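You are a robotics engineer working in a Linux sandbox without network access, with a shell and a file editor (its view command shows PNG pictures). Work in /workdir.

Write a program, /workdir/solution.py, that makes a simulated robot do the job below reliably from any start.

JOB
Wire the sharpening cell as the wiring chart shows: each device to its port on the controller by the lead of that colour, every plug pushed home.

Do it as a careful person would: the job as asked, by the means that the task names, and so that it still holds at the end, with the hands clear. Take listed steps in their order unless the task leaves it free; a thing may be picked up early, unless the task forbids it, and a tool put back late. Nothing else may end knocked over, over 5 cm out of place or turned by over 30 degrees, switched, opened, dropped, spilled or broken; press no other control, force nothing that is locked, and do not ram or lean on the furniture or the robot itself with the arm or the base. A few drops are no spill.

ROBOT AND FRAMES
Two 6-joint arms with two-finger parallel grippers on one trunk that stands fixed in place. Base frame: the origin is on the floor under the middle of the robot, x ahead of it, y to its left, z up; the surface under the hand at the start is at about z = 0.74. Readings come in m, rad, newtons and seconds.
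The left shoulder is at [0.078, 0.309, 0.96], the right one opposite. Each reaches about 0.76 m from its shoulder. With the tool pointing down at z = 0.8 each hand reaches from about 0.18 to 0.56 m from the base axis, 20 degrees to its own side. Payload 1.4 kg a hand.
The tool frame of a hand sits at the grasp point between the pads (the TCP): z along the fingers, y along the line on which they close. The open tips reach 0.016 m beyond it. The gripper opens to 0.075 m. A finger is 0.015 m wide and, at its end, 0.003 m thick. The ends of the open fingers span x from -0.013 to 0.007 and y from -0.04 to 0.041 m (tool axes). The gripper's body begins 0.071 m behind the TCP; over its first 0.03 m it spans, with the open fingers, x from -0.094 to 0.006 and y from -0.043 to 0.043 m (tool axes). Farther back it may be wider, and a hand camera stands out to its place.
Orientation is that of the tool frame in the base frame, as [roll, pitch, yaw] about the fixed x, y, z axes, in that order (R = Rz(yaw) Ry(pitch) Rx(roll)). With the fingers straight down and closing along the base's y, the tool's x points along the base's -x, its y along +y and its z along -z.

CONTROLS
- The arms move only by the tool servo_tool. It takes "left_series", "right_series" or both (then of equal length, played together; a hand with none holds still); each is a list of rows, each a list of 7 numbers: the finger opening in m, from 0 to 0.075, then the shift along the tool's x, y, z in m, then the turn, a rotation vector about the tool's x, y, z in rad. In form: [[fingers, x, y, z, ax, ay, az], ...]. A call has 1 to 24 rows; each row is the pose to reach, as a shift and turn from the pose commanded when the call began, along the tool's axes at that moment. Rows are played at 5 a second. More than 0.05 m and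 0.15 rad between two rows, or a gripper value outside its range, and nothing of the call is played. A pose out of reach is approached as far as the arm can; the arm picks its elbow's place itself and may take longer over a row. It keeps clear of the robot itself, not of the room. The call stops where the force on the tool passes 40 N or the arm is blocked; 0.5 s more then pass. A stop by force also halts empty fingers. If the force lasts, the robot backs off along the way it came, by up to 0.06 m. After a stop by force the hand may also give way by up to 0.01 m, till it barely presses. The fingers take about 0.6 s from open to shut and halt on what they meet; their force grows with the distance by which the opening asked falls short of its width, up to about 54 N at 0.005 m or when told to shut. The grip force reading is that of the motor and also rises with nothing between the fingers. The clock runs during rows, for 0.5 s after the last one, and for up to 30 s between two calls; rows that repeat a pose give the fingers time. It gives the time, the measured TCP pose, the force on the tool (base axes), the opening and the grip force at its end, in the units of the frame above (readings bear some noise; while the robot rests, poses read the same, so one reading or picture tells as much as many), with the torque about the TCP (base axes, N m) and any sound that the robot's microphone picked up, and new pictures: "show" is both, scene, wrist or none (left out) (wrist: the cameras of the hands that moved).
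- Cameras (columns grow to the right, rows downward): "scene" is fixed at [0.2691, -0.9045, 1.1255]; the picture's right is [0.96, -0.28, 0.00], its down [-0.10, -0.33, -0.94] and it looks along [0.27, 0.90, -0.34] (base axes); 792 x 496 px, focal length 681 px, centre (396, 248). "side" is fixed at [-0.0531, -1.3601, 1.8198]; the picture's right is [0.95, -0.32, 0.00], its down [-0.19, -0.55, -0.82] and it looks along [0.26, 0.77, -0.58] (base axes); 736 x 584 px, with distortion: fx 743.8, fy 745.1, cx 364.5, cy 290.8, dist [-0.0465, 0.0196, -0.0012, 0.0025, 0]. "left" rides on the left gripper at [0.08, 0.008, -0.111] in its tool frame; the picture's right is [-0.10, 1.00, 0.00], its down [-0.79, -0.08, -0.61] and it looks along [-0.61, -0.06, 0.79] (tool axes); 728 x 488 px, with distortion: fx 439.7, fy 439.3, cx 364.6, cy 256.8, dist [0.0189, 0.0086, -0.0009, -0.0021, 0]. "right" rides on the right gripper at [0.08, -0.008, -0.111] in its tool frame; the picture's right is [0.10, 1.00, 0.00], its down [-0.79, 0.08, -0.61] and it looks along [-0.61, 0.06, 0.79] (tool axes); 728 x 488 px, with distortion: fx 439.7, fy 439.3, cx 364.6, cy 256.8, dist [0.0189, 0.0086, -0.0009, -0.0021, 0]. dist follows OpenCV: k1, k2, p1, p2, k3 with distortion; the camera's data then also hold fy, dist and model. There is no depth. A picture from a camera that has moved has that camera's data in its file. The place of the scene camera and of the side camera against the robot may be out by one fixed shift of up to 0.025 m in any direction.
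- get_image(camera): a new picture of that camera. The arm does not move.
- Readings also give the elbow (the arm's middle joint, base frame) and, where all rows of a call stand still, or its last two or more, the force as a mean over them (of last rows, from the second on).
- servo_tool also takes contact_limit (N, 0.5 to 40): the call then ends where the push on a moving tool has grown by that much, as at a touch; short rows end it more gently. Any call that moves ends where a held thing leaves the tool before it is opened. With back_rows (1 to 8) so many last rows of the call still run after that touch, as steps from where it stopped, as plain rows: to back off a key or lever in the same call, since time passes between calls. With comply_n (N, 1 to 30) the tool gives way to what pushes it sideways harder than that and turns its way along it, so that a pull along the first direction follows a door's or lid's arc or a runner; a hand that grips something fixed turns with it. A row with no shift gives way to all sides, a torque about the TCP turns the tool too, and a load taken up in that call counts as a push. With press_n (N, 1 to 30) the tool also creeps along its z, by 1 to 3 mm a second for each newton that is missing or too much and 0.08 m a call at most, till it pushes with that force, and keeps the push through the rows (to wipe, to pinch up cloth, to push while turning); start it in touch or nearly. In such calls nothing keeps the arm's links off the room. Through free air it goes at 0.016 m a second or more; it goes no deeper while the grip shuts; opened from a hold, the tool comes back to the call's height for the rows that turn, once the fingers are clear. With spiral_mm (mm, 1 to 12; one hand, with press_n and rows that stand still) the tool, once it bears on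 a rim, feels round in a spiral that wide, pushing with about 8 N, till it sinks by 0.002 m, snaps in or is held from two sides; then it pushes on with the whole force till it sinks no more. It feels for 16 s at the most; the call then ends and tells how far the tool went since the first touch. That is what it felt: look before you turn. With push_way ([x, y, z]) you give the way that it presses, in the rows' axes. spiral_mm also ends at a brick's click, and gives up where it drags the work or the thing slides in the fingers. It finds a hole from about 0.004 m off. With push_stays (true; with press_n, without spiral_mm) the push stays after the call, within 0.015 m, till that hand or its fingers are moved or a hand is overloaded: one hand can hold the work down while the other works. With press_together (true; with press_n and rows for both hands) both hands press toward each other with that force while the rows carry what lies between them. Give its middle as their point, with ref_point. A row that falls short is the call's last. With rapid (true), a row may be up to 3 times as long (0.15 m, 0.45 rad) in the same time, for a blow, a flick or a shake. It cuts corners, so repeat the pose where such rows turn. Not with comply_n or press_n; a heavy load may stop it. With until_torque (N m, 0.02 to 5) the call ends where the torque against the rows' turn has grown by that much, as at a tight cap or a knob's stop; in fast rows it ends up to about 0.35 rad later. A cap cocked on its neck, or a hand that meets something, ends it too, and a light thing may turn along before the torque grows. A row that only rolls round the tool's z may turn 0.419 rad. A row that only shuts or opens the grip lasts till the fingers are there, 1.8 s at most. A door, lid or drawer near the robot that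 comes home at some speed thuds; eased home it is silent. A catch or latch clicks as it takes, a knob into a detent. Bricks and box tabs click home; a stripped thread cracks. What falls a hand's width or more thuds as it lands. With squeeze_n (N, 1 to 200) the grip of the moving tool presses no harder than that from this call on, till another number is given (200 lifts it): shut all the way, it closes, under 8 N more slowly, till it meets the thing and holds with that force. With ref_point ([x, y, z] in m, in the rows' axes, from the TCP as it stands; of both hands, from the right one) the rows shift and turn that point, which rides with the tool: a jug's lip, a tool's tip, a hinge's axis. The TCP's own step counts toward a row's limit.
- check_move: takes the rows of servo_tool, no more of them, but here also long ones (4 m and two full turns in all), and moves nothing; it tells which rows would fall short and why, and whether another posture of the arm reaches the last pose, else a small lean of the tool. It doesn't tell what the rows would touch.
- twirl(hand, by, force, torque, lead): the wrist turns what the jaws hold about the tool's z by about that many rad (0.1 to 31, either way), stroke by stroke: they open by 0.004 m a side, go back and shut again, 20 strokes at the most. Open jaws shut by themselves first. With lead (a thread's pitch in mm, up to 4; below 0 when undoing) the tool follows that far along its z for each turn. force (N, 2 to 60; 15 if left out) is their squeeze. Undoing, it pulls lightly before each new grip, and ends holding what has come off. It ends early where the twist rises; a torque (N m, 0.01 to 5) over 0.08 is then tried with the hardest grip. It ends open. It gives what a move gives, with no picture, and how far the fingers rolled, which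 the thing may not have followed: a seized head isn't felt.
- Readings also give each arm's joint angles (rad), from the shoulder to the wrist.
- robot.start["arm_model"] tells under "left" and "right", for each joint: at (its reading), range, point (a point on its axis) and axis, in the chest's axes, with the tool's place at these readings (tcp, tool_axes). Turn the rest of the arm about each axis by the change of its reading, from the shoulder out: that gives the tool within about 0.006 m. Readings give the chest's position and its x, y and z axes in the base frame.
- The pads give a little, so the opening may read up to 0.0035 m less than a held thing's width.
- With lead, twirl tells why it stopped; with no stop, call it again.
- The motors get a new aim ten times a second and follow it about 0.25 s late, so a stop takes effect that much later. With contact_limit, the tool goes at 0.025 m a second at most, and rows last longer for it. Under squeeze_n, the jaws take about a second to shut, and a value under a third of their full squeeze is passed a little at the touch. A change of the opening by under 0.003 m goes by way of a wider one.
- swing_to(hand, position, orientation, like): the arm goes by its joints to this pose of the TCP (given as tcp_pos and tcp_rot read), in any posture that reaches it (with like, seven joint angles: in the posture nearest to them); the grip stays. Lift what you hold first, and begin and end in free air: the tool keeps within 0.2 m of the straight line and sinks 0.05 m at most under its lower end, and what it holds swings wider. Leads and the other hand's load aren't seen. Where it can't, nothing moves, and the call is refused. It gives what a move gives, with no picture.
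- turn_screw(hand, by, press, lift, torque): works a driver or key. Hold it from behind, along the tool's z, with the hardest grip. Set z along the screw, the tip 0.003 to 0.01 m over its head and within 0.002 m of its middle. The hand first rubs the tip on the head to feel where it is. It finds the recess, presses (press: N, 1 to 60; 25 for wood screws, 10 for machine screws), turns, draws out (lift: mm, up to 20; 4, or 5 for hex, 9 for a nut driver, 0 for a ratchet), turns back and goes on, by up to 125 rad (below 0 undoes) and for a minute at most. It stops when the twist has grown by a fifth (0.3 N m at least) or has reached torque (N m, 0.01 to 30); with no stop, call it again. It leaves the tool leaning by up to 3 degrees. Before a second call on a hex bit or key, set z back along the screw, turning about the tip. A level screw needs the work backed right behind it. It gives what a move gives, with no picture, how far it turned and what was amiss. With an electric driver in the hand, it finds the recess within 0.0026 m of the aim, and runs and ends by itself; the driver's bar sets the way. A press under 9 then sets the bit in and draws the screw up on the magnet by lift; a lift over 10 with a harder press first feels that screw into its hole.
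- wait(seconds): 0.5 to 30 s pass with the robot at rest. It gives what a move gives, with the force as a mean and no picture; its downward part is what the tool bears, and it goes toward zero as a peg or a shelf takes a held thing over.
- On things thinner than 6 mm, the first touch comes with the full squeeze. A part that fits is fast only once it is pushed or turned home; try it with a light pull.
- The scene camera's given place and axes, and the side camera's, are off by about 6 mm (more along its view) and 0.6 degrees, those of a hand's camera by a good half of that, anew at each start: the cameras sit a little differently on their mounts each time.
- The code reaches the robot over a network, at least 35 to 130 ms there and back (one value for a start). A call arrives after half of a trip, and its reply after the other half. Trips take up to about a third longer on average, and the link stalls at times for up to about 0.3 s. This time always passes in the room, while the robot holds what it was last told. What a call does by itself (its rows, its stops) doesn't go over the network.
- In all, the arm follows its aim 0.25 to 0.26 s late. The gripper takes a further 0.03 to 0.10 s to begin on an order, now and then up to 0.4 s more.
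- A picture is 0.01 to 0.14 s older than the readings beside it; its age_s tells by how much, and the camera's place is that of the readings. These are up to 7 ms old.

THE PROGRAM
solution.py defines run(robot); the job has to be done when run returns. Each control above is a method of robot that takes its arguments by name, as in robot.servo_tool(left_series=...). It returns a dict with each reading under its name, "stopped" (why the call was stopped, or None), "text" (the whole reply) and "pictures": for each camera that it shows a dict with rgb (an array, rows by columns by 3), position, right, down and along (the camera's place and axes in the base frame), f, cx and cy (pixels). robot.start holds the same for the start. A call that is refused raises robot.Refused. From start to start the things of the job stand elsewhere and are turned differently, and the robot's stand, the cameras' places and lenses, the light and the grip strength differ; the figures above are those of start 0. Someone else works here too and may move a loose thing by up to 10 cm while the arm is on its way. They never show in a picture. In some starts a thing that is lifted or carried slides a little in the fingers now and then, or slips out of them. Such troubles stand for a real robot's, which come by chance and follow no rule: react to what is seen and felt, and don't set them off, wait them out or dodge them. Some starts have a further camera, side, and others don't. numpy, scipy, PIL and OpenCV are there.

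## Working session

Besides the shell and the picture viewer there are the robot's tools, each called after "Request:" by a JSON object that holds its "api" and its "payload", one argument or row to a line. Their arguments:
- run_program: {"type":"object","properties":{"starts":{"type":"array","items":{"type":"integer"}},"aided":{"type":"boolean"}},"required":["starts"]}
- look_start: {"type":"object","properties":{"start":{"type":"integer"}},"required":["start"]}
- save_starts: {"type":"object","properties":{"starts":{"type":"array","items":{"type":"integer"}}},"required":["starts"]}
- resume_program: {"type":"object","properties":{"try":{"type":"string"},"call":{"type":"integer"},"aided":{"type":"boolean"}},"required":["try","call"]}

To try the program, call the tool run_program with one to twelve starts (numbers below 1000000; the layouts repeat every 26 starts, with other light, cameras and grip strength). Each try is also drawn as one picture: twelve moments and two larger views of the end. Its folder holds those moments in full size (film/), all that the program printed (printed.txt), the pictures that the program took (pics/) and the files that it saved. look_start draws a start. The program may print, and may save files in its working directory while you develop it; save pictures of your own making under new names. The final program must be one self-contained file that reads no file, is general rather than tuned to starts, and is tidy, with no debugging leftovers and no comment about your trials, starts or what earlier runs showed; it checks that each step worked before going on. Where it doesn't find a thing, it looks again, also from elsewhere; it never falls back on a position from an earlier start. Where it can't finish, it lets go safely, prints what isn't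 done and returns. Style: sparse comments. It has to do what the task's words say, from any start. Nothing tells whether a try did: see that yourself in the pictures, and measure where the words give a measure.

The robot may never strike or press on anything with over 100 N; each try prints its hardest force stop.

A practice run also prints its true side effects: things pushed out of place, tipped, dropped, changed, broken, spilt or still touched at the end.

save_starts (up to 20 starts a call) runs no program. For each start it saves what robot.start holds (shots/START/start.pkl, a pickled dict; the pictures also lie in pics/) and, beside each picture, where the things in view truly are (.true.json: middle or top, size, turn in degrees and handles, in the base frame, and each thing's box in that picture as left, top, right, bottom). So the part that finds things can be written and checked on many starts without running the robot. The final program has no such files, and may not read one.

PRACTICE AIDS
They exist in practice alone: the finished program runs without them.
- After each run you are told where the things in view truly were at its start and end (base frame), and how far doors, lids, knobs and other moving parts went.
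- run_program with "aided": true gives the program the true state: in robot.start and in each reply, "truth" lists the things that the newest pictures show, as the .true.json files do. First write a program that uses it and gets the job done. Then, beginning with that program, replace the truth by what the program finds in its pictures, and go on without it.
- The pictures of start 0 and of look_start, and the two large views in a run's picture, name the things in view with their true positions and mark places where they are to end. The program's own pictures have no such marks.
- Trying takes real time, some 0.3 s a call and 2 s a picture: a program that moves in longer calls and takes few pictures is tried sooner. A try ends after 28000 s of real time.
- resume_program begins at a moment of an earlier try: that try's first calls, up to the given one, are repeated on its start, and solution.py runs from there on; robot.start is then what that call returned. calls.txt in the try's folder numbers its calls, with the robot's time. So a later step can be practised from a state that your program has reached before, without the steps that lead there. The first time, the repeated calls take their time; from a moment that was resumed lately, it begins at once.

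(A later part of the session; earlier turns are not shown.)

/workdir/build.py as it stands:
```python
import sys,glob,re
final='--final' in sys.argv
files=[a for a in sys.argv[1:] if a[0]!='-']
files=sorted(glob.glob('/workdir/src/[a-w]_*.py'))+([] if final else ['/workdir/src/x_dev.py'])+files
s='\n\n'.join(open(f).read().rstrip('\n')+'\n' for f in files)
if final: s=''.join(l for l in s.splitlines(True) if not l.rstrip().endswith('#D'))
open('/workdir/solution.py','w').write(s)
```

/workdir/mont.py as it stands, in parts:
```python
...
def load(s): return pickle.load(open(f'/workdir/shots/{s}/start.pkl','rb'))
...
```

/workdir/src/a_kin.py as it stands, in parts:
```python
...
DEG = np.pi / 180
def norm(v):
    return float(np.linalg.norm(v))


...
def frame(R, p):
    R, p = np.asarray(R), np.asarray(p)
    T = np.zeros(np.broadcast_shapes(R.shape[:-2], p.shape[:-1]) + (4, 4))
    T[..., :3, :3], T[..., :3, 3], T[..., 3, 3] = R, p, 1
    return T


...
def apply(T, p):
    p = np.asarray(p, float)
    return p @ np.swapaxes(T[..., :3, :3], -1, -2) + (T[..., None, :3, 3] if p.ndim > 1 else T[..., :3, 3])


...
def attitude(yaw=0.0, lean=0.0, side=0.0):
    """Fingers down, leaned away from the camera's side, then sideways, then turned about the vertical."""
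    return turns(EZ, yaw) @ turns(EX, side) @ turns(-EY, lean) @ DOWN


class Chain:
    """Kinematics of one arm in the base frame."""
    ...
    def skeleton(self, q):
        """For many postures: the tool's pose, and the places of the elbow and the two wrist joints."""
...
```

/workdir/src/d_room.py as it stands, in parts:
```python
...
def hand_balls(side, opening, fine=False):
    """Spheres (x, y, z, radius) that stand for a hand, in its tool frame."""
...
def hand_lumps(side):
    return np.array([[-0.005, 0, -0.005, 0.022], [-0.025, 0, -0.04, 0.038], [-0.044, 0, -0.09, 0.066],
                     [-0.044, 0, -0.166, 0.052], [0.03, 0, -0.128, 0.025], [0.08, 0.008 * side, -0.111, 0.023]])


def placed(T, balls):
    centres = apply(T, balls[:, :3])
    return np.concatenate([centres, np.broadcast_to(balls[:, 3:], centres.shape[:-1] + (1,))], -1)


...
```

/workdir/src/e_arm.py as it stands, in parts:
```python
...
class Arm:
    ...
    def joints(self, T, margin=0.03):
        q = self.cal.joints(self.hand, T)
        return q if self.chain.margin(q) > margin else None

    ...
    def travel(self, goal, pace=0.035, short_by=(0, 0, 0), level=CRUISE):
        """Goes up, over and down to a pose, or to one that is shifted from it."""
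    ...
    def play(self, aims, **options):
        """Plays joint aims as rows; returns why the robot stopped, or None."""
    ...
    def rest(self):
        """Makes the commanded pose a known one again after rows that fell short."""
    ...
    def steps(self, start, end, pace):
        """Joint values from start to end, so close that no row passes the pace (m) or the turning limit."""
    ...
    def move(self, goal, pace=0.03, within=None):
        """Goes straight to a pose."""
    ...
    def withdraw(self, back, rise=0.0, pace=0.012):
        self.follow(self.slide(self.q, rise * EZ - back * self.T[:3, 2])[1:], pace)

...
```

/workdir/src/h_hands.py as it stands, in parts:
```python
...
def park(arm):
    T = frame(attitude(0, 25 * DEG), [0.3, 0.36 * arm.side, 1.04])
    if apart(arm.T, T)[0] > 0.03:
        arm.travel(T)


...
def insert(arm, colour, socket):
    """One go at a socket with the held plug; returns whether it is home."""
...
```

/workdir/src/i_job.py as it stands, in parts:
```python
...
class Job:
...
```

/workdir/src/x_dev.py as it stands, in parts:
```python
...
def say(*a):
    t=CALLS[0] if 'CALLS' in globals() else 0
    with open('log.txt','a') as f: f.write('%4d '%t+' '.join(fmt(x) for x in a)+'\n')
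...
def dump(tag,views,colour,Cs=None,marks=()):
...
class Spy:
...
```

```bash
cd /workdir && cat > tmp/t21.py <<'E'
import sys,re; sys.path.insert(0,'/workdir')
from dev import *
C,ch=pickle.load(open('/workdir/runs/032_start0/check.pkl','rb'))
def mk(d): o=Chain.__new__(Chain); o.__dict__.update(d); return o
ch={h:mk(d) for h,d in ch.items()}
free={'left':[],'right':[]}; hit={'left':[],'right':[]}; why={}
for h,path,t in C:
    m=re.search(r'\(row (\d+): ([^;]*);',t)
    if not m: free[h]+=list(path[5:]); continue
    i=int(m.group(1))-1; why[m.group(2)]=why.get(m.group(2),0)+1
    free[h]+=list(path[5:i])
    if 'body' in m.group(2): hit[h].append(path[i])
print(why)
D={}
for h in ch:
    s=1 if h=='left' else -1
    for n,Q in (('free',free[h]),('hit',hit[h])):
        T,p=ch[h].skeleton(np.array(Q)); D[h,n]=(np.array(Q),T,p,s)
pickle.dump(D,open('/workdir/tmp/body.pkl','wb'))
for h in ch:
    for n in ('free','hit'):
        Q,T,p,s=D[h,n]; cam=apply(T,hand_lumps(s)[-1,:3])
        adm=(cam[:,0]>.195)|(cam[:,2]>.88)|(np.abs(cam[:,1])>.46)
        print(h,n,len(Q),'admitted',adm.sum())
        if n=='hit':
            for k in np.flatnonzero(adm)[:45]: print('  cam',cam[k].round(3),'tcp',T[k,:3,3].round(3),'back',apply(T[k],[-.044,0,-.15]).round(3),'q',Q[k].round(2))
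E
python3 tmp/t21.py | cut -c1-150
```

```text
{"the arm would meet the robot's body": 313, 'joint 4 at its end (1 is at the shoulder)': 6, 'joint 3, 4 at its end (1 is at the shoulder)': 1, 'joint
left free 1881 admitted 1864
left hit 84 admitted 69
  cam [0.296 0.438 0.898] tcp [0.216 0.526 0.83 ] back [0.253 0.379 0.789] q [-0.31  1.28  2.06  1.46  3.07 -0.36]
  cam [0.135 0.236 0.992] tcp [0.163 0.325 0.891] back [0.166 0.351 1.046] q [-0.44 -0.65  2.6   1.11  1.66  0.93]
  cam [0.186 0.195 0.897] tcp [0.276 0.259 0.815] back [0.194 0.129 0.785] q [0.98 1.21 2.06 1.22 2.85 0.25]
  cam [0.12  0.368 0.973] tcp [0.194 0.261 0.928] back [0.126 0.28  1.068] q [ 0.24 -1.19  2.67  1.    1.35 -0.8 ]
  cam [0.149 0.024 0.927] tcp [ 0.176 -0.042  0.81 ] back [ 0.272 -0.02   0.931] q [0.97 0.65 1.79 0.7  1.09 0.62]
  cam [ 0.183 -0.013  0.959] tcp [ 0.166 -0.047  0.827] back [ 0.3   -0.02   0.903] q [0.9  0.88 1.53 1.09 0.85 0.78]
  cam [0.207 0.161 0.915] tcp [0.131 0.073 0.841] back [0.268 0.045 0.913] q [ 0.85  0.76  1.81  1.29  0.82 -0.61]
  cam [0.125 0.257 0.982] tcp [0.213 0.332 0.909] back [0.209 0.177 0.924] q [0.76 0.53 2.39 1.31 2.59 0.61]
  cam [0.28  0.276 1.008] tcp [0.231 0.385 0.942] back [0.161 0.247 0.964] q [ 0.61  0.05  2.73  1.24  2.66 -1.64]
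  cam [0.123 0.262 0.964] tcp [0.209 0.227 0.863] back [0.226 0.343 0.966] q [-0.31 -0.11  2.66  0.68  0.88  0.28]
  cam [0.133 0.151 0.893] tcp [0.18  0.068 0.795] back [0.229 0.212 0.83 ] q [ 0.4   0.78  2.82 -0.96  0.52  1.42]
  cam [0.181 0.192 1.012] tcp [0.148 0.085 0.933] back [0.258 0.192 0.907] q [ 0.43  0.7   2.24  1.43  0.26 -0.1 ]
  cam [0.168 0.261 0.959] tcp [0.22  0.203 0.847] back [0.233 0.352 0.892] q [-0.36  0.41  2.6   0.59  0.61  0.49]
  cam [0.199 0.253 0.99 ] tcp [0.196 0.219 0.857] back [0.305 0.301 0.933] q [-0.03  0.46  2.22  1.12  1.12  0.32]
  cam [0.236 0.166 0.873] tcp [0.185 0.227 0.761] back [0.232 0.294 0.894] q [0.02 0.34 2.64 0.55 1.4  1.74]
  cam [0.222 0.18  0.944] tcp [0.214 0.141 0.813] back [0.201 0.286 0.872] q [ 0.01  0.36  2.93 -0.19  0.67  1.84]
  cam [0.256 0.098 0.951] tcp [0.246 0.073 0.817] back [ 0.207 -0.021  0.935] q [ 1.16  0.64  1.82  0.97  1.89 -0.69]
  cam [0.248 0.278 0.978] tcp [0.184 0.301 0.859] back [0.178 0.388 0.989] q [-0.66 -0.18  2.61  1.07  1.38  1.58]
  cam [0.31  0.231 0.912] tcp [0.263 0.284 0.794] back [0.211 0.157 0.87 ] q [ 0.8   0.59  2.44  0.68  2.22 -1.43]
  cam [0.188 0.007 0.99 ] tcp [0.195 0.036 0.856] back [0.282 0.095 0.972] q [0.72 0.37 2.07 0.9  1.14 1.51]
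  cam [0.153 0.012 0.975] tcp [0.184 0.014 0.842] back [0.276 0.054 0.962] q [0.83 0.45 1.99 0.84 1.18 1.19]
  cam [0.259 0.156 0.935] tcp [0.148 0.183 0.859] back [0.238 0.284 0.936] q [0.05 0.37 2.46 1.22 1.11 1.78]
  cam [0.163 0.278 1.012] tcp [0.192 0.357 0.904] back [0.224 0.205 0.923] q [0.59 0.5  2.41 1.24 2.41 0.1 ]
  cam [0.226 0.473 0.931] tcp [0.266 0.379 0.84 ] back [0.174 0.503 0.815] q [-1.12  1.11  2.04  1.35  0.58  0.48]
  cam [0.183 0.095 0.977] tcp [0.18  0.072 0.842] back [0.297 0.042 0.942] q [0.81 0.68 1.74 1.22 1.23 0.35]
  cam [0.277 0.379 0.901] tcp [0.274 0.361 0.765] back [0.179 0.449 0.852] q [-0.95  0.55  2.64  0.13  0.89  1.56]
  cam [0.327 0.303 0.936] tcp [0.245 0.349 0.837] back [0.241 0.21  0.908] q [ 0.51  0.47  2.41  0.98  2.19 -1.53]
  cam [ 0.298 -0.038  0.971] tcp [ 0.283 -0.067  0.838] back [ 0.183 -0.096  0.955] q [ 1.29  0.68  1.64  0.73  2.02 -1.33]
  cam [0.141 0.298 0.938] tcp [0.219 0.258 0.833] back [0.213 0.399 0.9  ] q [-0.64  0.36  2.59  0.63  0.74  0.17]
  cam [0.156 0.297 0.919] tcp [0.19  0.397 0.832] back [0.253 0.365 0.971] q [-0.29  0.01  2.51  0.73  2.06  0.61]
  cam [0.132 0.312 0.944] tcp [0.246 0.325 0.869] back [0.182 0.194 0.925] q [ 0.81  0.08  2.76  0.41  2.68 -0.14]
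  cam [0.188 0.39  0.991] tcp [0.183 0.28  0.909] back [0.192 0.282 1.065] q [ 0.1  -0.54  2.48  1.22  1.27 -1.4 ]
  cam [0.233 0.295 0.989] tcp [0.187 0.275 0.861] back [0.216 0.167 0.971] q [ 0.72  0.17  2.39  1.1   1.76 -0.9 ]
  cam [0.269 0.2   0.944] tcp [0.209 0.178 0.823] back [0.209 0.084 0.948] q [ 0.97  0.37  2.21  0.97  1.67 -1.05]
  cam [0.303 0.064 0.883] tcp [0.196 0.06  0.797] back [0.292 0.18  0.827] q [0.42 0.95 2.07 1.03 0.6  1.57]
  cam [0.184 0.339 0.97 ] tcp [0.266 0.279 0.878] back [0.175 0.404 0.858] q [-0.84  0.69  2.6   0.64  0.21  0.54]
  cam [0.176 0.146 0.91 ] tcp [0.269 0.099 0.821] back [0.151 0.02  0.888] q [ 1.3   0.57  2.25  0.37  2.58 -0.31]
  cam [0.232 0.288 1.014] tcp [0.248 0.32  0.881] back [0.178 0.194 0.942] q [ 0.81  0.05  2.68  0.74  2.41 -1.07]
  cam [0.135 0.002 0.935] tcp [ 0.219 -0.051  0.84 ] back [ 0.174 -0.115  0.976] q [1.32 0.75 1.42 1.04 2.06 0.32]
  cam [0.219 0.186 0.935] tcp [0.19  0.115 0.821] back [0.244 0.262 0.832] q [0.13 0.77 2.49 0.48 0.43 1.03]
  cam [0.221 0.345 0.911] tcp [0.185 0.284 0.795] back [0.325 0.284 0.863] q [ 0.05  0.81  2.06  1.13  1.39 -0.48]
  cam [0.28  0.274 0.963] tcp [0.225 0.281 0.838] back [0.246 0.154 0.926] q [ 0.69  0.45  2.27  1.07  1.91 -0.99]
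  cam [0.307 0.268 0.938] tcp [0.204 0.326 0.87 ] back [0.223 0.175 0.903] q [ 0.69  0.66  2.29  1.35  2.03 -1.27]
  cam [0.303 0.38  0.918] tcp [0.212 0.446 0.84 ] back [0.234 0.291 0.852] q [ 0.13  0.8   2.45  0.92  2.59 -1.29]
  cam [0.147 0.328 0.9  ] tcp [0.216 0.241 0.82 ] back [0.206 0.396 0.806] q [-0.67  1.07  2.31  0.98  0.47 -0.25]
right free 5723 admitted 5677
right hit 229 admitted 178
  cam [ 0.317 -0.074  0.846] tcp [ 0.3   -0.191  0.776] back [ 0.194 -0.079  0.803] q [ 1.08  1.06  2.01  1.07  2.49 -1.49]
  cam [ 0.321 -0.194  0.873] tcp [ 0.281 -0.322  0.844] back [ 0.199 -0.189  0.828] q [ 0.75  1.08  2.28  1.31  2.68 -1.16]
  cam [ 0.229 -0.248  0.979] tcp [ 0.168 -0.238  0.857] back [ 0.29  -0.327  0.896] q [-0.14  0.69  2.2   1.28  1.24  0.58]
  cam [ 0.165 -0.268  0.933] tcp [ 0.154 -0.148  0.87 ] back [ 0.169 -0.174  1.023] q [ 0.82 -0.45  2.62  0.68  1.21 -0.64]
  cam [ 0.197 -0.218  0.9  ] tcp [ 0.167 -0.093  0.853] back [ 0.153 -0.146  0.999] q [ 1.   -0.41  2.75  0.26  1.26 -0.78]
  cam [ 0.242 -0.278  1.01 ] tcp [ 0.188 -0.332  0.897] back [ 0.173 -0.186  0.95 ] q [ 0.84  0.25  2.53  1.22  2.11 -0.99]
  cam [ 0.138 -0.181  0.905] tcp [ 0.16  -0.243  0.785] back [ 0.256 -0.147  0.862] q [0.68 0.76 2.16 1.03 1.82 0.57]
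  cam [ 0.234 -0.355  0.979] tcp [ 0.169 -0.41   0.872] back [ 0.235 -0.269  0.882] q [ 0.24  0.68  2.43  1.12  2.33 -0.62]
  cam [ 0.134 -0.275  0.962] tcp [ 0.177 -0.404  0.948] back [ 0.177 -0.316  1.078] q [-0.03 -0.7   2.52  1.15  2.43  1.09]
  cam [ 0.296 -0.291  0.916] tcp [ 0.236 -0.379  0.83 ] back [ 0.203 -0.227  0.849] q [ 0.55  0.78  2.51  0.83  2.52 -1.26]
  cam [ 0.287 -0.305  0.904] tcp [ 0.244 -0.357  0.785] back [ 0.2   -0.223  0.853] q [ 0.57  0.58  2.67  0.35  2.34 -1.53]
  cam [0.321 0.048 0.808] tcp [0.191 0.088 0.819] back [ 0.256 -0.042  0.875] q [ 0.87  0.64  2.32 -0.41  0.26 -1.97]
  cam [ 0.293 -0.429  0.927] tcp [ 0.191 -0.477  0.849] back [ 0.224 -0.328  0.883] q [-0.09  0.53  2.58  0.75  2.61 -1.74]
  cam [ 0.131 -0.337  0.966] tcp [ 0.237 -0.372  0.887] back [ 0.186 -0.444  1.016] q [-0.9  -0.26  2.53  0.71  1.    0.09]
  cam [ 0.24  -0.276  0.875] tcp [ 0.146 -0.252  0.779] back [ 0.266 -0.16   0.82 ] q [ 0.59  1.01  2.03  1.19  1.44 -0.72]
  cam [ 0.11  -0.23   0.897] tcp [ 0.239 -0.266  0.925] back [ 0.158 -0.146  0.985] q [1.09 0.21 2.43 1.43 2.8  1.74]
  cam [ 0.15  -0.315  1.021] tcp [ 0.119 -0.363  0.896] back [ 0.26  -0.329  0.953] q [-0.11  0.36  2.35  1.32  1.97  0.21]
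  cam [ 0.271 -0.212  0.863] tcp [ 0.25  -0.328  0.793] back [ 0.182 -0.189  0.771] q [ 0.83  1.28  2.21  1.04  2.6  -0.78]
  cam [ 0.188 -0.232  0.935] tcp [ 0.151 -0.318  0.835] back [ 0.198 -0.354  0.98 ] q [-0.35 -0.17  2.64  0.98  1.74  1.35]
  cam [ 0.205 -0.292  0.904] tcp [ 0.291 -0.322  0.802] back [ 0.201 -0.195  0.817] q [ 0.73  0.81  2.77 -0.6   2.81 -1.13]
  cam [ 0.265 -0.326  0.91 ] tcp [ 0.212 -0.317  0.784] back [ 0.212 -0.441  0.88 ] q [-0.77  0.56  2.42  0.78  1.23  1.2 ]
  cam [0.239 0.038 0.922] tcp [0.168 0.01  0.808] back [ 0.298 -0.061  0.86 ] q [0.75 0.91 1.78 1.12 0.74 1.48]
  cam [ 0.238 -0.316  0.889] tcp [ 0.157 -0.365  0.79 ] back [ 0.313 -0.37   0.798] q [-0.25  1.17  1.87  1.36  1.93  0.49]
  cam [ 0.247 -0.217  0.98 ] tcp [ 0.161 -0.18   0.88 ] back [ 0.171 -0.318  0.952] q [-0.26  0.    2.76  1.06  0.85  1.79]
  cam [ 0.103 -0.243  0.902] tcp [ 0.227 -0.296  0.928] back [ 0.154 -0.181  1.004] q [ 1.   -0.06  2.54  1.34  2.77  1.66]
  cam [ 0.128 -0.273  0.968] tcp [ 0.254 -0.254  0.917] back [ 0.196 -0.384  0.982] q [-0.64 -0.3   2.75  0.51  0.48  0.3 ]
  cam [ 0.27  -0.417  0.917] tcp [ 0.164 -0.422  0.83 ] back [ 0.247 -0.297  0.872] q [ 0.07  0.71  2.4   1.05  2.17 -1.26]
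  cam [ 0.144 -0.297  0.952] tcp [ 0.181 -0.428  0.959] back [ 0.195 -0.319  1.07 ] q [-0.04 -0.57  2.5   1.12  2.61  1.12]
  cam [ 0.158 -0.335  0.958] tcp [ 0.166 -0.232  0.867] back [ 0.254 -0.255  0.994] q [ 0.19  0.02  2.41  1.06  1.13 -0.69]
  cam [ 0.132 -0.274  0.969] tcp [ 0.265 -0.247  0.948] back [ 0.15  -0.145  0.976] q [ 1.13 -0.11  2.65  0.59  2.97  0.07]
  cam [ 0.208 -0.173  1.022] tcp [ 0.266 -0.236  0.915] back [ 0.154 -0.127  0.913] q [ 1.15  0.5   2.42  1.09  2.71 -0.62]
  cam [ 0.28  -0.325  1.   ] tcp [ 0.208 -0.231  0.931] back [ 0.169 -0.379  0.961] q [-0.72  0.24  2.61  1.41  0.78  1.53]
  cam [ 0.291 -0.401  0.97 ] tcp [ 0.251 -0.304  0.881] back [ 0.177 -0.436  0.918] q [-0.93  0.48  2.46  1.17  0.76  1.47]
  cam [ 0.15  -0.25   0.945] tcp [ 0.243 -0.312  0.865] back [ 0.191 -0.165  0.855] q [0.88 0.85 2.36 1.1  2.77 0.36]
  cam [ 0.274 -0.235  0.924] tcp [ 0.167 -0.218  0.839] back [ 0.22  -0.119  0.948] q [ 0.84  0.42  2.21  1.23  1.47 -1.33]
  cam [ 0.269 -0.281  0.847] tcp [ 0.156 -0.324  0.781] back [ 0.258 -0.41   0.862] q [-0.5   0.79  2.21  1.14  1.68  1.51]
  cam [ 0.123 -0.266  0.916] tcp [ 0.179 -0.166  0.84 ] back [ 0.252 -0.285  0.911] q [ 0.01  0.31  2.58  0.6   0.62 -0.09]
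  cam [ 0.158 -0.217  0.959] tcp [ 0.188 -0.346  0.925] back [ 0.126 -0.294  1.059] q [ 0.25 -1.02  2.65  1.25  2.28  1.81]
  cam [ 0.209 -0.045  0.755] tcp [ 0.328 -0.057  0.822] back [ 0.185 -0.048  0.883] q [ 1.17  0.69  2.62 -1.35  2.82  0.47]
  cam [ 0.179 -0.285  0.883] tcp [ 0.178 -0.223  0.761] back [ 0.208 -0.373  0.791] q [-0.52  1.03  2.41  0.6   0.84  0.46]
  cam [ 0.191 -0.322  0.889] tcp [ 0.187 -0.431  0.807] back [ 0.211 -0.282  0.767] q [0.22 1.34 2.23 1.08 2.82 0.13]
  cam [ 0.202 -0.19   0.884] tcp [ 0.168 -0.089  0.799] back [ 0.263 -0.21   0.771] q [0.35 1.22 2.06 1.05 0.26 0.12]
  cam [ 0.117 -0.354  0.953] tcp [ 0.222 -0.329  0.868] back [ 0.209 -0.289  1.019] q [ 0.09 -0.56  2.69  0.67  1.75 -0.35]
  cam [ 0.142 -0.368  0.889] tcp [ 0.157 -0.325  0.759] back [ 0.207 -0.459  0.823] q [-0.85  0.88  2.26  0.82  1.24  0.06]
  cam [0.123 0.025 0.95 ] tcp [0.172 0.009 0.822] back [0.252 0.007 0.956] q [1.   0.58 1.79 0.95 1.38 1.21]
```

```bash
cd /workdir && cat > tmp/t22.py <<'E'
import sys,re; sys.path.insert(0,'/workdir')
from dev import *
D=pickle.load(open('/workdir/tmp/body.pkl','rb'))
C,ch=pickle.load(open('/workdir/runs/032_start0/check.pkl','rb'))
print(ch['right']['foot'],ch['right']['shoulder'],ch['right']['point'][:3], ch['right']['lo'],ch['right']['hi'])
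def feats(h,n):
    Q,T,p,s=D[h,n]
    b=placed(T,hand_balls(s,0.0)[[0,1,12,13,18,19,20,21,24,25,26,27,28,29,30,31]+list(range(32,len(hand_balls(s,0.0))))])
    w=np.insert(p[:,1:],3,0.03,axis=2)
    b=np.concatenate([b,w],1)
    foot=ch[h]['foot']
    x,y,z,r=np.moveaxis(b,-1,0)
    dx,dy,dz=x-.168,np.abs(y)-.43,z-.853
    slab=np.sqrt(np.maximum(dx,0)**2+np.maximum(dy,0)**2+np.maximum(dz,0)**2)+np.minimum(np.maximum(np.maximum(dx,dy),dz),0)-r
    col=np.sqrt((x-foot[0])**2+(y-foot[1])**2+np.maximum(z-.96,0)**2)-r
    yaw=np.arctan2(p[:,2,1]-foot[1],p[:,2,0]-foot[0])
    sh=np.c_[foot[0]+ch[h]['shoulder'][0]*np.cos(yaw),foot[1]+ch[h]['shoulder'][0]*np.sin(yaw),0*yaw+ch[h]['shoulder'][1]]
    e=p[:,0]-sh
    t=np.clip(((b[...,:3]-sh[:,None])*e[:,None]).sum(-1)/(e*e).sum(-1)[:,None],0,1)
    up=np.linalg.norm(b[...,:3]-sh[:,None]-t[...,None]*e[:,None],axis=-1)-r
    return np.c_[slab.min(1),col.min(1),up[:,:-2].min(1)],np.c_[slab.argmin(1),col.argmin(1),up[:,:-2].argmin(1)],Q,T
F=[np.concatenate(x) for x in zip(*[feats(h,'free') for h in ch])]; H=[np.concatenate(x) for x in zip(*[feats(h,'hit') for h in ch])]
print('free percentiles',np.percentile(F[0],[0,.1,.5,1,2,5,10],axis=0).round(3))
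for th in ((0.0,.05,.04),(0.005,.06,.05),(.01,.07,.05),(.01,.08,.06),(.015,.09,.06),(.02,.1,.07)):
    print(th,'hits missed',(H[0]>th).all(1).sum(),'free lost',(F[0]<=th).any(1).mean().round(3),(F[0]<=th).mean(0).round(3))
m=(H[0]>(.005,.07,.05)).all(1)
for k in np.flatnonzero(m)[:40]: print(H[0][k].round(3),H[1][k],H[2][k].round(2),H[3][k,:3,3].round(2))
E
python3 tmp/t22.py | cut -c1-150
```

```text
[ 0.06 -0.3 ] [0.02 0.96] [[ 0.06   -0.3     0.9191]
 [ 0.0778 -0.2908  0.96  ]
 [ 0.1144 -0.2719  1.2208]] [-2.5831 -1.5359  0.6599 -1.5359  0.0349 -2.0595] [3.0194 2.0595 3.0543 1.5359 3.1067 2.0595]
free percentiles [[-0.031  0.039  0.024]
 [-0.019  0.051  0.037]
 [-0.006  0.064  0.048]
 [-0.001  0.07   0.053]
 [ 0.005  0.08   0.062]
 [ 0.02   0.095  0.078]
 [ 0.037  0.112  0.094]]
(0.0, 0.05, 0.04) hits missed 92 free lost 0.013 [0.011 0.001 0.001]
(0.005, 0.06, 0.05) hits missed 45 free lost 0.027 [0.02  0.003 0.007]
(0.01, 0.07, 0.05) hits missed 30 free lost 0.04 [0.028 0.01  0.007]
(0.01, 0.08, 0.06) hits missed 26 free lost 0.052 [0.028 0.021 0.017]
(0.015, 0.09, 0.06) hits missed 7 free lost 0.077 [0.039 0.039 0.017]
(0.02, 0.1, 0.07) hits missed 3 free lost 0.107 [0.049 0.062 0.034]
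[0.024 0.149 0.063] [20 31 31] [ 0.43  0.7   2.24  1.43  0.26 -0.1 ] [0.15 0.08 0.93]
[0.013 0.093 0.076] [26 31 31] [-0.36  0.41  2.6   0.59  0.61  0.49] [0.22 0.2  0.85]
[0.015 0.129 0.084] [ 1 31 31] [-0.03  0.46  2.22  1.12  1.12  0.32] [0.2  0.22 0.86]
[0.014 0.077 0.062] [ 1 20 20] [-0.66 -0.18  2.61  1.07  1.38  1.58] [0.18 0.3  0.86]
[0.015 0.241 0.206] [ 1 20 28] [0.72 0.37 2.07 0.9  1.14 1.51] [0.19 0.04 0.86]
[0.007 0.115 0.125] [18 18 18] [ 0.51  0.47  2.41  0.98  2.19 -1.53] [0.24 0.35 0.84]
[0.006 0.364 0.25 ] [18 28 28] [ 1.29  0.68  1.64  0.73  2.02 -1.33] [ 0.28 -0.07  0.84]
[0.013 0.075 0.067] [ 1 31 31] [-0.29  0.01  2.51  0.73  2.06  0.61] [0.19 0.4  0.83]
[0.041 0.085 0.066] [ 0 24 24] [ 0.1  -0.54  2.48  1.22  1.27 -1.4 ] [0.18 0.28 0.91]
[0.013 0.119 0.101] [ 0 24 24] [ 0.72  0.17  2.39  1.1   1.76 -0.9 ] [0.19 0.28 0.86]
[0.012 0.18  0.167] [16 24 24] [ 0.97  0.37  2.21  0.97  1.67 -1.05] [0.21 0.18 0.82]
[0.017 0.178 0.198] [ 1 20 28] [0.42 0.95 2.07 1.03 0.6  1.57] [0.2  0.06 0.8 ]
[0.027 0.286 0.206] [10 31 31] [1.32 0.75 1.42 1.04 2.06 0.32] [ 0.22 -0.05  0.84]
[0.006 0.134 0.136] [26 20 31] [0.13 0.77 2.49 0.48 0.43 1.03] [0.19 0.12 0.82]
[0.012 0.153 0.141] [18 24 24] [ 0.69  0.45  2.27  1.07  1.91 -0.99] [0.22 0.28 0.84]
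[0.006 0.087 0.05 ] [18  0 31] [ 0.74  0.42  2.35  1.31  1.95 -0.16] [0.15 0.31 0.9 ]
[0.058 0.086 0.07 ] [ 1 26 26] [ 0.11 -0.61  2.44  1.27  1.77  1.33] [0.18 0.28 0.93]
[0.009 0.084 0.068] [31 32 28] [-1.04 -0.86  2.98  0.01  1.52  0.03] [0.19 0.5  0.89]
[0.043 0.087 0.067] [ 1 24 24] [ 0.32  0.08  2.44  1.27  1.94 -0.45] [0.15 0.35 0.91]
[0.019 0.129 0.122] [18 24 28] [ 0.62 -0.01  2.6   0.62  1.76 -1.08] [0.23 0.26 0.82]
[0.012 0.12  0.149] [20 20 20] [-0.32  0.8   2.3   1.09  0.66  1.35] [0.25 0.2  0.84]
[0.013 0.129 0.109] [26 28 28] [-0.49 -0.08  2.77  0.19  2.05  1.28] [0.23 0.43 0.79]
[0.013 0.138 0.135] [26 26 31] [-0.03  0.73  2.56  0.23  0.56  0.98] [0.21 0.14 0.79]
[0.024 0.14  0.109] [ 1  1 31] [-0.71  0.56  2.13  1.14  1.39  0.51] [0.2  0.35 0.83]
[0.014 0.129 0.154] [20 20 26] [-0.44  1.09  2.07  1.4   0.87  0.96] [0.24 0.23 0.83]
[0.007 0.078 0.068] [18 20 23] [ 0.84  0.25  2.53  1.22  2.11 -0.99] [ 0.19 -0.33  0.9 ]
[0.007 0.09  0.097] [10 31 31] [-0.96 -0.29  2.77  0.33  1.76  0.68] [ 0.17 -0.46  0.82]
[0.008 0.12  0.119] [18  8 24] [-0.61  0.65  2.23  1.33  1.29  1.1 ] [ 0.19 -0.29  0.86]
[0.012 0.171 0.139] [19  1 31] [ 1.1   0.57  1.99  1.36  1.91 -0.61] [ 0.2  -0.19  0.88]
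[0.012 0.178 0.203] [18 18 28] [-1.22  0.96  2.11  0.88  0.52  1.62] [ 0.29 -0.46  0.79]
[0.02  0.112 0.095] [18 20 20] [ 0.89  0.46  2.41  1.35  2.6  -1.56] [ 0.29 -0.28  0.92]
[0.006 0.12  0.132] [32 32 31] [-0.42  0.97  2.77 -1.46  0.36  1.77] [ 0.34 -0.24  0.82]
[0.01  0.121 0.058] [ 8 31 31] [0.08 0.73 2.22 1.28 0.87 0.  ] [ 0.15 -0.18  0.87]
[0.007 0.087 0.068] [ 0 23 23] [ 0.02 -0.07  2.52  1.17  1.76 -1.34] [ 0.15 -0.37  0.87]
[0.008 0.397 0.227] [ 7 26 28] [ 1.32  0.81  1.25  1.13  1.38 -1.48] [0.18 0.12 0.84]
[0.078 0.071 0.051] [31 31 31] [-0.23 -0.75  2.65  0.48  1.88  0.15] [ 0.27 -0.39  0.93]
[0.013 0.163 0.143] [ 1 23 26] [-0.46  0.33  2.21  1.21  1.82 -1.3 ] [ 0.16 -0.44  0.86]
[0.012 0.13  0.111] [ 9 28 28] [ 1.11 -0.29  2.66  0.58  1.5  -1.89] [ 0.18 -0.12  0.85]
[0.009 0.161 0.084] [ 0  2 31] [0.21 0.79 2.09 1.33 0.94 0.19] [ 0.17 -0.17  0.87]
[0.006 0.123 0.103] [15 28 28] [ 0.93 -0.21  2.85 -0.01  1.3  -1.54] [ 0.21 -0.09  0.82]
```

```bash
cd /workdir && cat > tmp/y_stop.py <<'E'
def run(robot):
    robot=Spy(robot); job=Job(robot)
    for a in job.arms: park(a)
    L,R=job.arms
    def bias(a):
        q=a.q.copy(); out=[]
        for n in range(3):
            lags=[]
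            for d in (.05,-.05):
                aim=q+d; a.play(a.steps(a.aim_q,aim,.01)+[aim])
                lags.append(a.aim_q-a.motors)
            out.append((lags[0]+lags[1])*500)
        say(a.hand,'bias',np.mean(out,0))
    for a in job.arms: bias(a)
    R.opening=0.0
    for n in range(2):
        R.travel(frame(attitude(0,20*DEG),[.5,-.47,.9])); R.move(frame(attitude(0,20*DEG),[.5,-.47,.79]))
        say('L lag',(L.aim_q-L.motors)*1e3)
        q=R.joints(frame(attitude(0,20*DEG),[.5,-.47,.69]))
        s=R.play(R.steps(R.aim_q,q,.006),**({'contact_limit':8} if n==0 else {})); say(s)
        say('L lag',(L.aim_q-L.motors)*1e3, 'R', R.T[:3,3], R.force)
        R.withdraw(0,.08); park(R)
        for a in job.arms: bias(a)
        for a in job.arms: a.rest()
        for a in job.arms: bias(a)
E
python3 build.py tmp/y_stop.py
```

```text
(no output)
```

Request:
{"api": "run_program", "payload": {
  "starts": [0]
}}

```text
start 0: the program ran to its end; ended at 179 s after 77 calls; force stops 0; side effects: none; picture: runs/033_start0/film.png
truly, at the start (base frame, m): blue lead middle [0.611, 0.245, 0.742]; blue plug middle [0.493, 0.282, 0.745], turned -73.0 degrees; blue plug middle [0.534, 0.148, 0.745], turned -73.0 degrees; yellow lead middle [0.556, 0.051, 0.743]; yellow plug middle [0.448, 0.116, 0.746], turned -87.0 degrees; yellow plug middle [0.455, -0.023, 0.746], turned -87.0 degrees; green lead middle [0.557, -0.129, 0.743]; green plug middle [0.448, -0.066, 0.746], turned -86.0 degrees; green plug middle [0.457, -0.206, 0.746], turned -86.0 degrees; red lead middle [0.613, -0.397, 0.743]; red plug middle [0.544, -0.294, 0.746], turned -112.0 degrees; red plug middle [0.492, -0.424, 0.746], turned -112.0 degrees; door lever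 middle [0.039, 0.572, 1.021], turned to -0.0 degrees (shut 0.0, open 40.0)
truly, at the end (base frame, m): blue lead middle [0.611, 0.245, 0.742]; blue plug middle [0.493, 0.282, 0.745], turned -73.0 degrees; blue plug middle [0.534, 0.148, 0.745], turned -73.0 degrees; yellow lead middle [0.556, 0.051, 0.743]; yellow plug middle [0.448, 0.116, 0.746], turned -87.0 degrees; yellow plug middle [0.455, -0.023, 0.746], turned -87.0 degrees; green lead middle [0.557, -0.129, 0.743]; green plug middle [0.448, -0.066, 0.746], turned -86.0 degrees; green plug middle [0.457, -0.206, 0.746], turned -86.0 degrees; red lead middle [0.613, -0.397, 0.743]; red plug middle [0.544, -0.294, 0.746], turned -112.0 degrees; red plug middle [0.492, -0.424, 0.746], turned -112.0 degrees; door lever middle [0.039, 0.572, 1.021], turned to -0.0 degrees (shut 0.0, open 40.0)
truly, parts that move: door lever turns from 0 (shut) to 40 (open) degrees: -0 at the start, -0 to -0 on the way, -0 at the end; socket switch turns from -7 (shut) to 7 (open) degrees: -7 at the start, -7 to -7 on the way, -7 at the end; second socket switch turns from -7 (shut) to 7 (open) degrees: 7 at the start, 7 to 7 on the way, 7 at the end
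```

```bash
cd /workdir && cat runs/033_start0/log.txt | cut -c1-300
```

```text
   8 left bias (-1.0 -0.1 -2.5 -1.9 -1.6 0.8)
  14 right bias (-0.7 -1.2 -2.2 -0.6 -2.9 -1.6)
  16 L lag (-4.9 -2.5 -18.8 -9.4 -9.2 -8.8)
  17    ! servo_tool stopped in row 11 (right hand): the force on the tool changed by as much as was asked; the commanded pose now lies on the row's line, as far along as the tool got {}
  18 stopped in row 11 (right hand): the force on the tool changed by as much as was asked; the commanded pose now lies on the row's line, as far along as the tool got
  18 L lag (-6.3 -2.3 -19.0 -9.3 -11.5 -9.3) R (0.506 -0.472 0.751) (-0.4 -0.5 1.9)
  26 left bias (-4.8 -1.2 -21.3 -12.1 -10.7 -8.3)
  32 right bias (1.0 0.3 -2.6 -1.3 -2.3 -0.6)
  40 left bias (0.5 1.6 -2.5 -2.1 -0.9 -0.3)
  46 right bias (-1.7 -1.0 -0.8 -2.0 -3.7 -1.2)
  48 L lag (-1.6 -0.6 -12.0 -13.8 -6.6 -4.6)
  49 None
  49 L lag (-1.4 -0.3 -11.5 -13.7 -7.1 -4.7) R (0.505 -0.471 0.748) (-11.3 3.3 24.5)
  57 left bias (0.6 0.5 -3.6 0.0 -0.7 0.9)
  63 right bias (0.3 -3.9 4.5 -5.3 -1.7 -1.0)
  71 left bias (1.1 -0.6 0.3 -3.2 0.2 1.2)
  77 right bias (-0.3 -0.1 -2.5 -2.0 -2.8 0.6)
```

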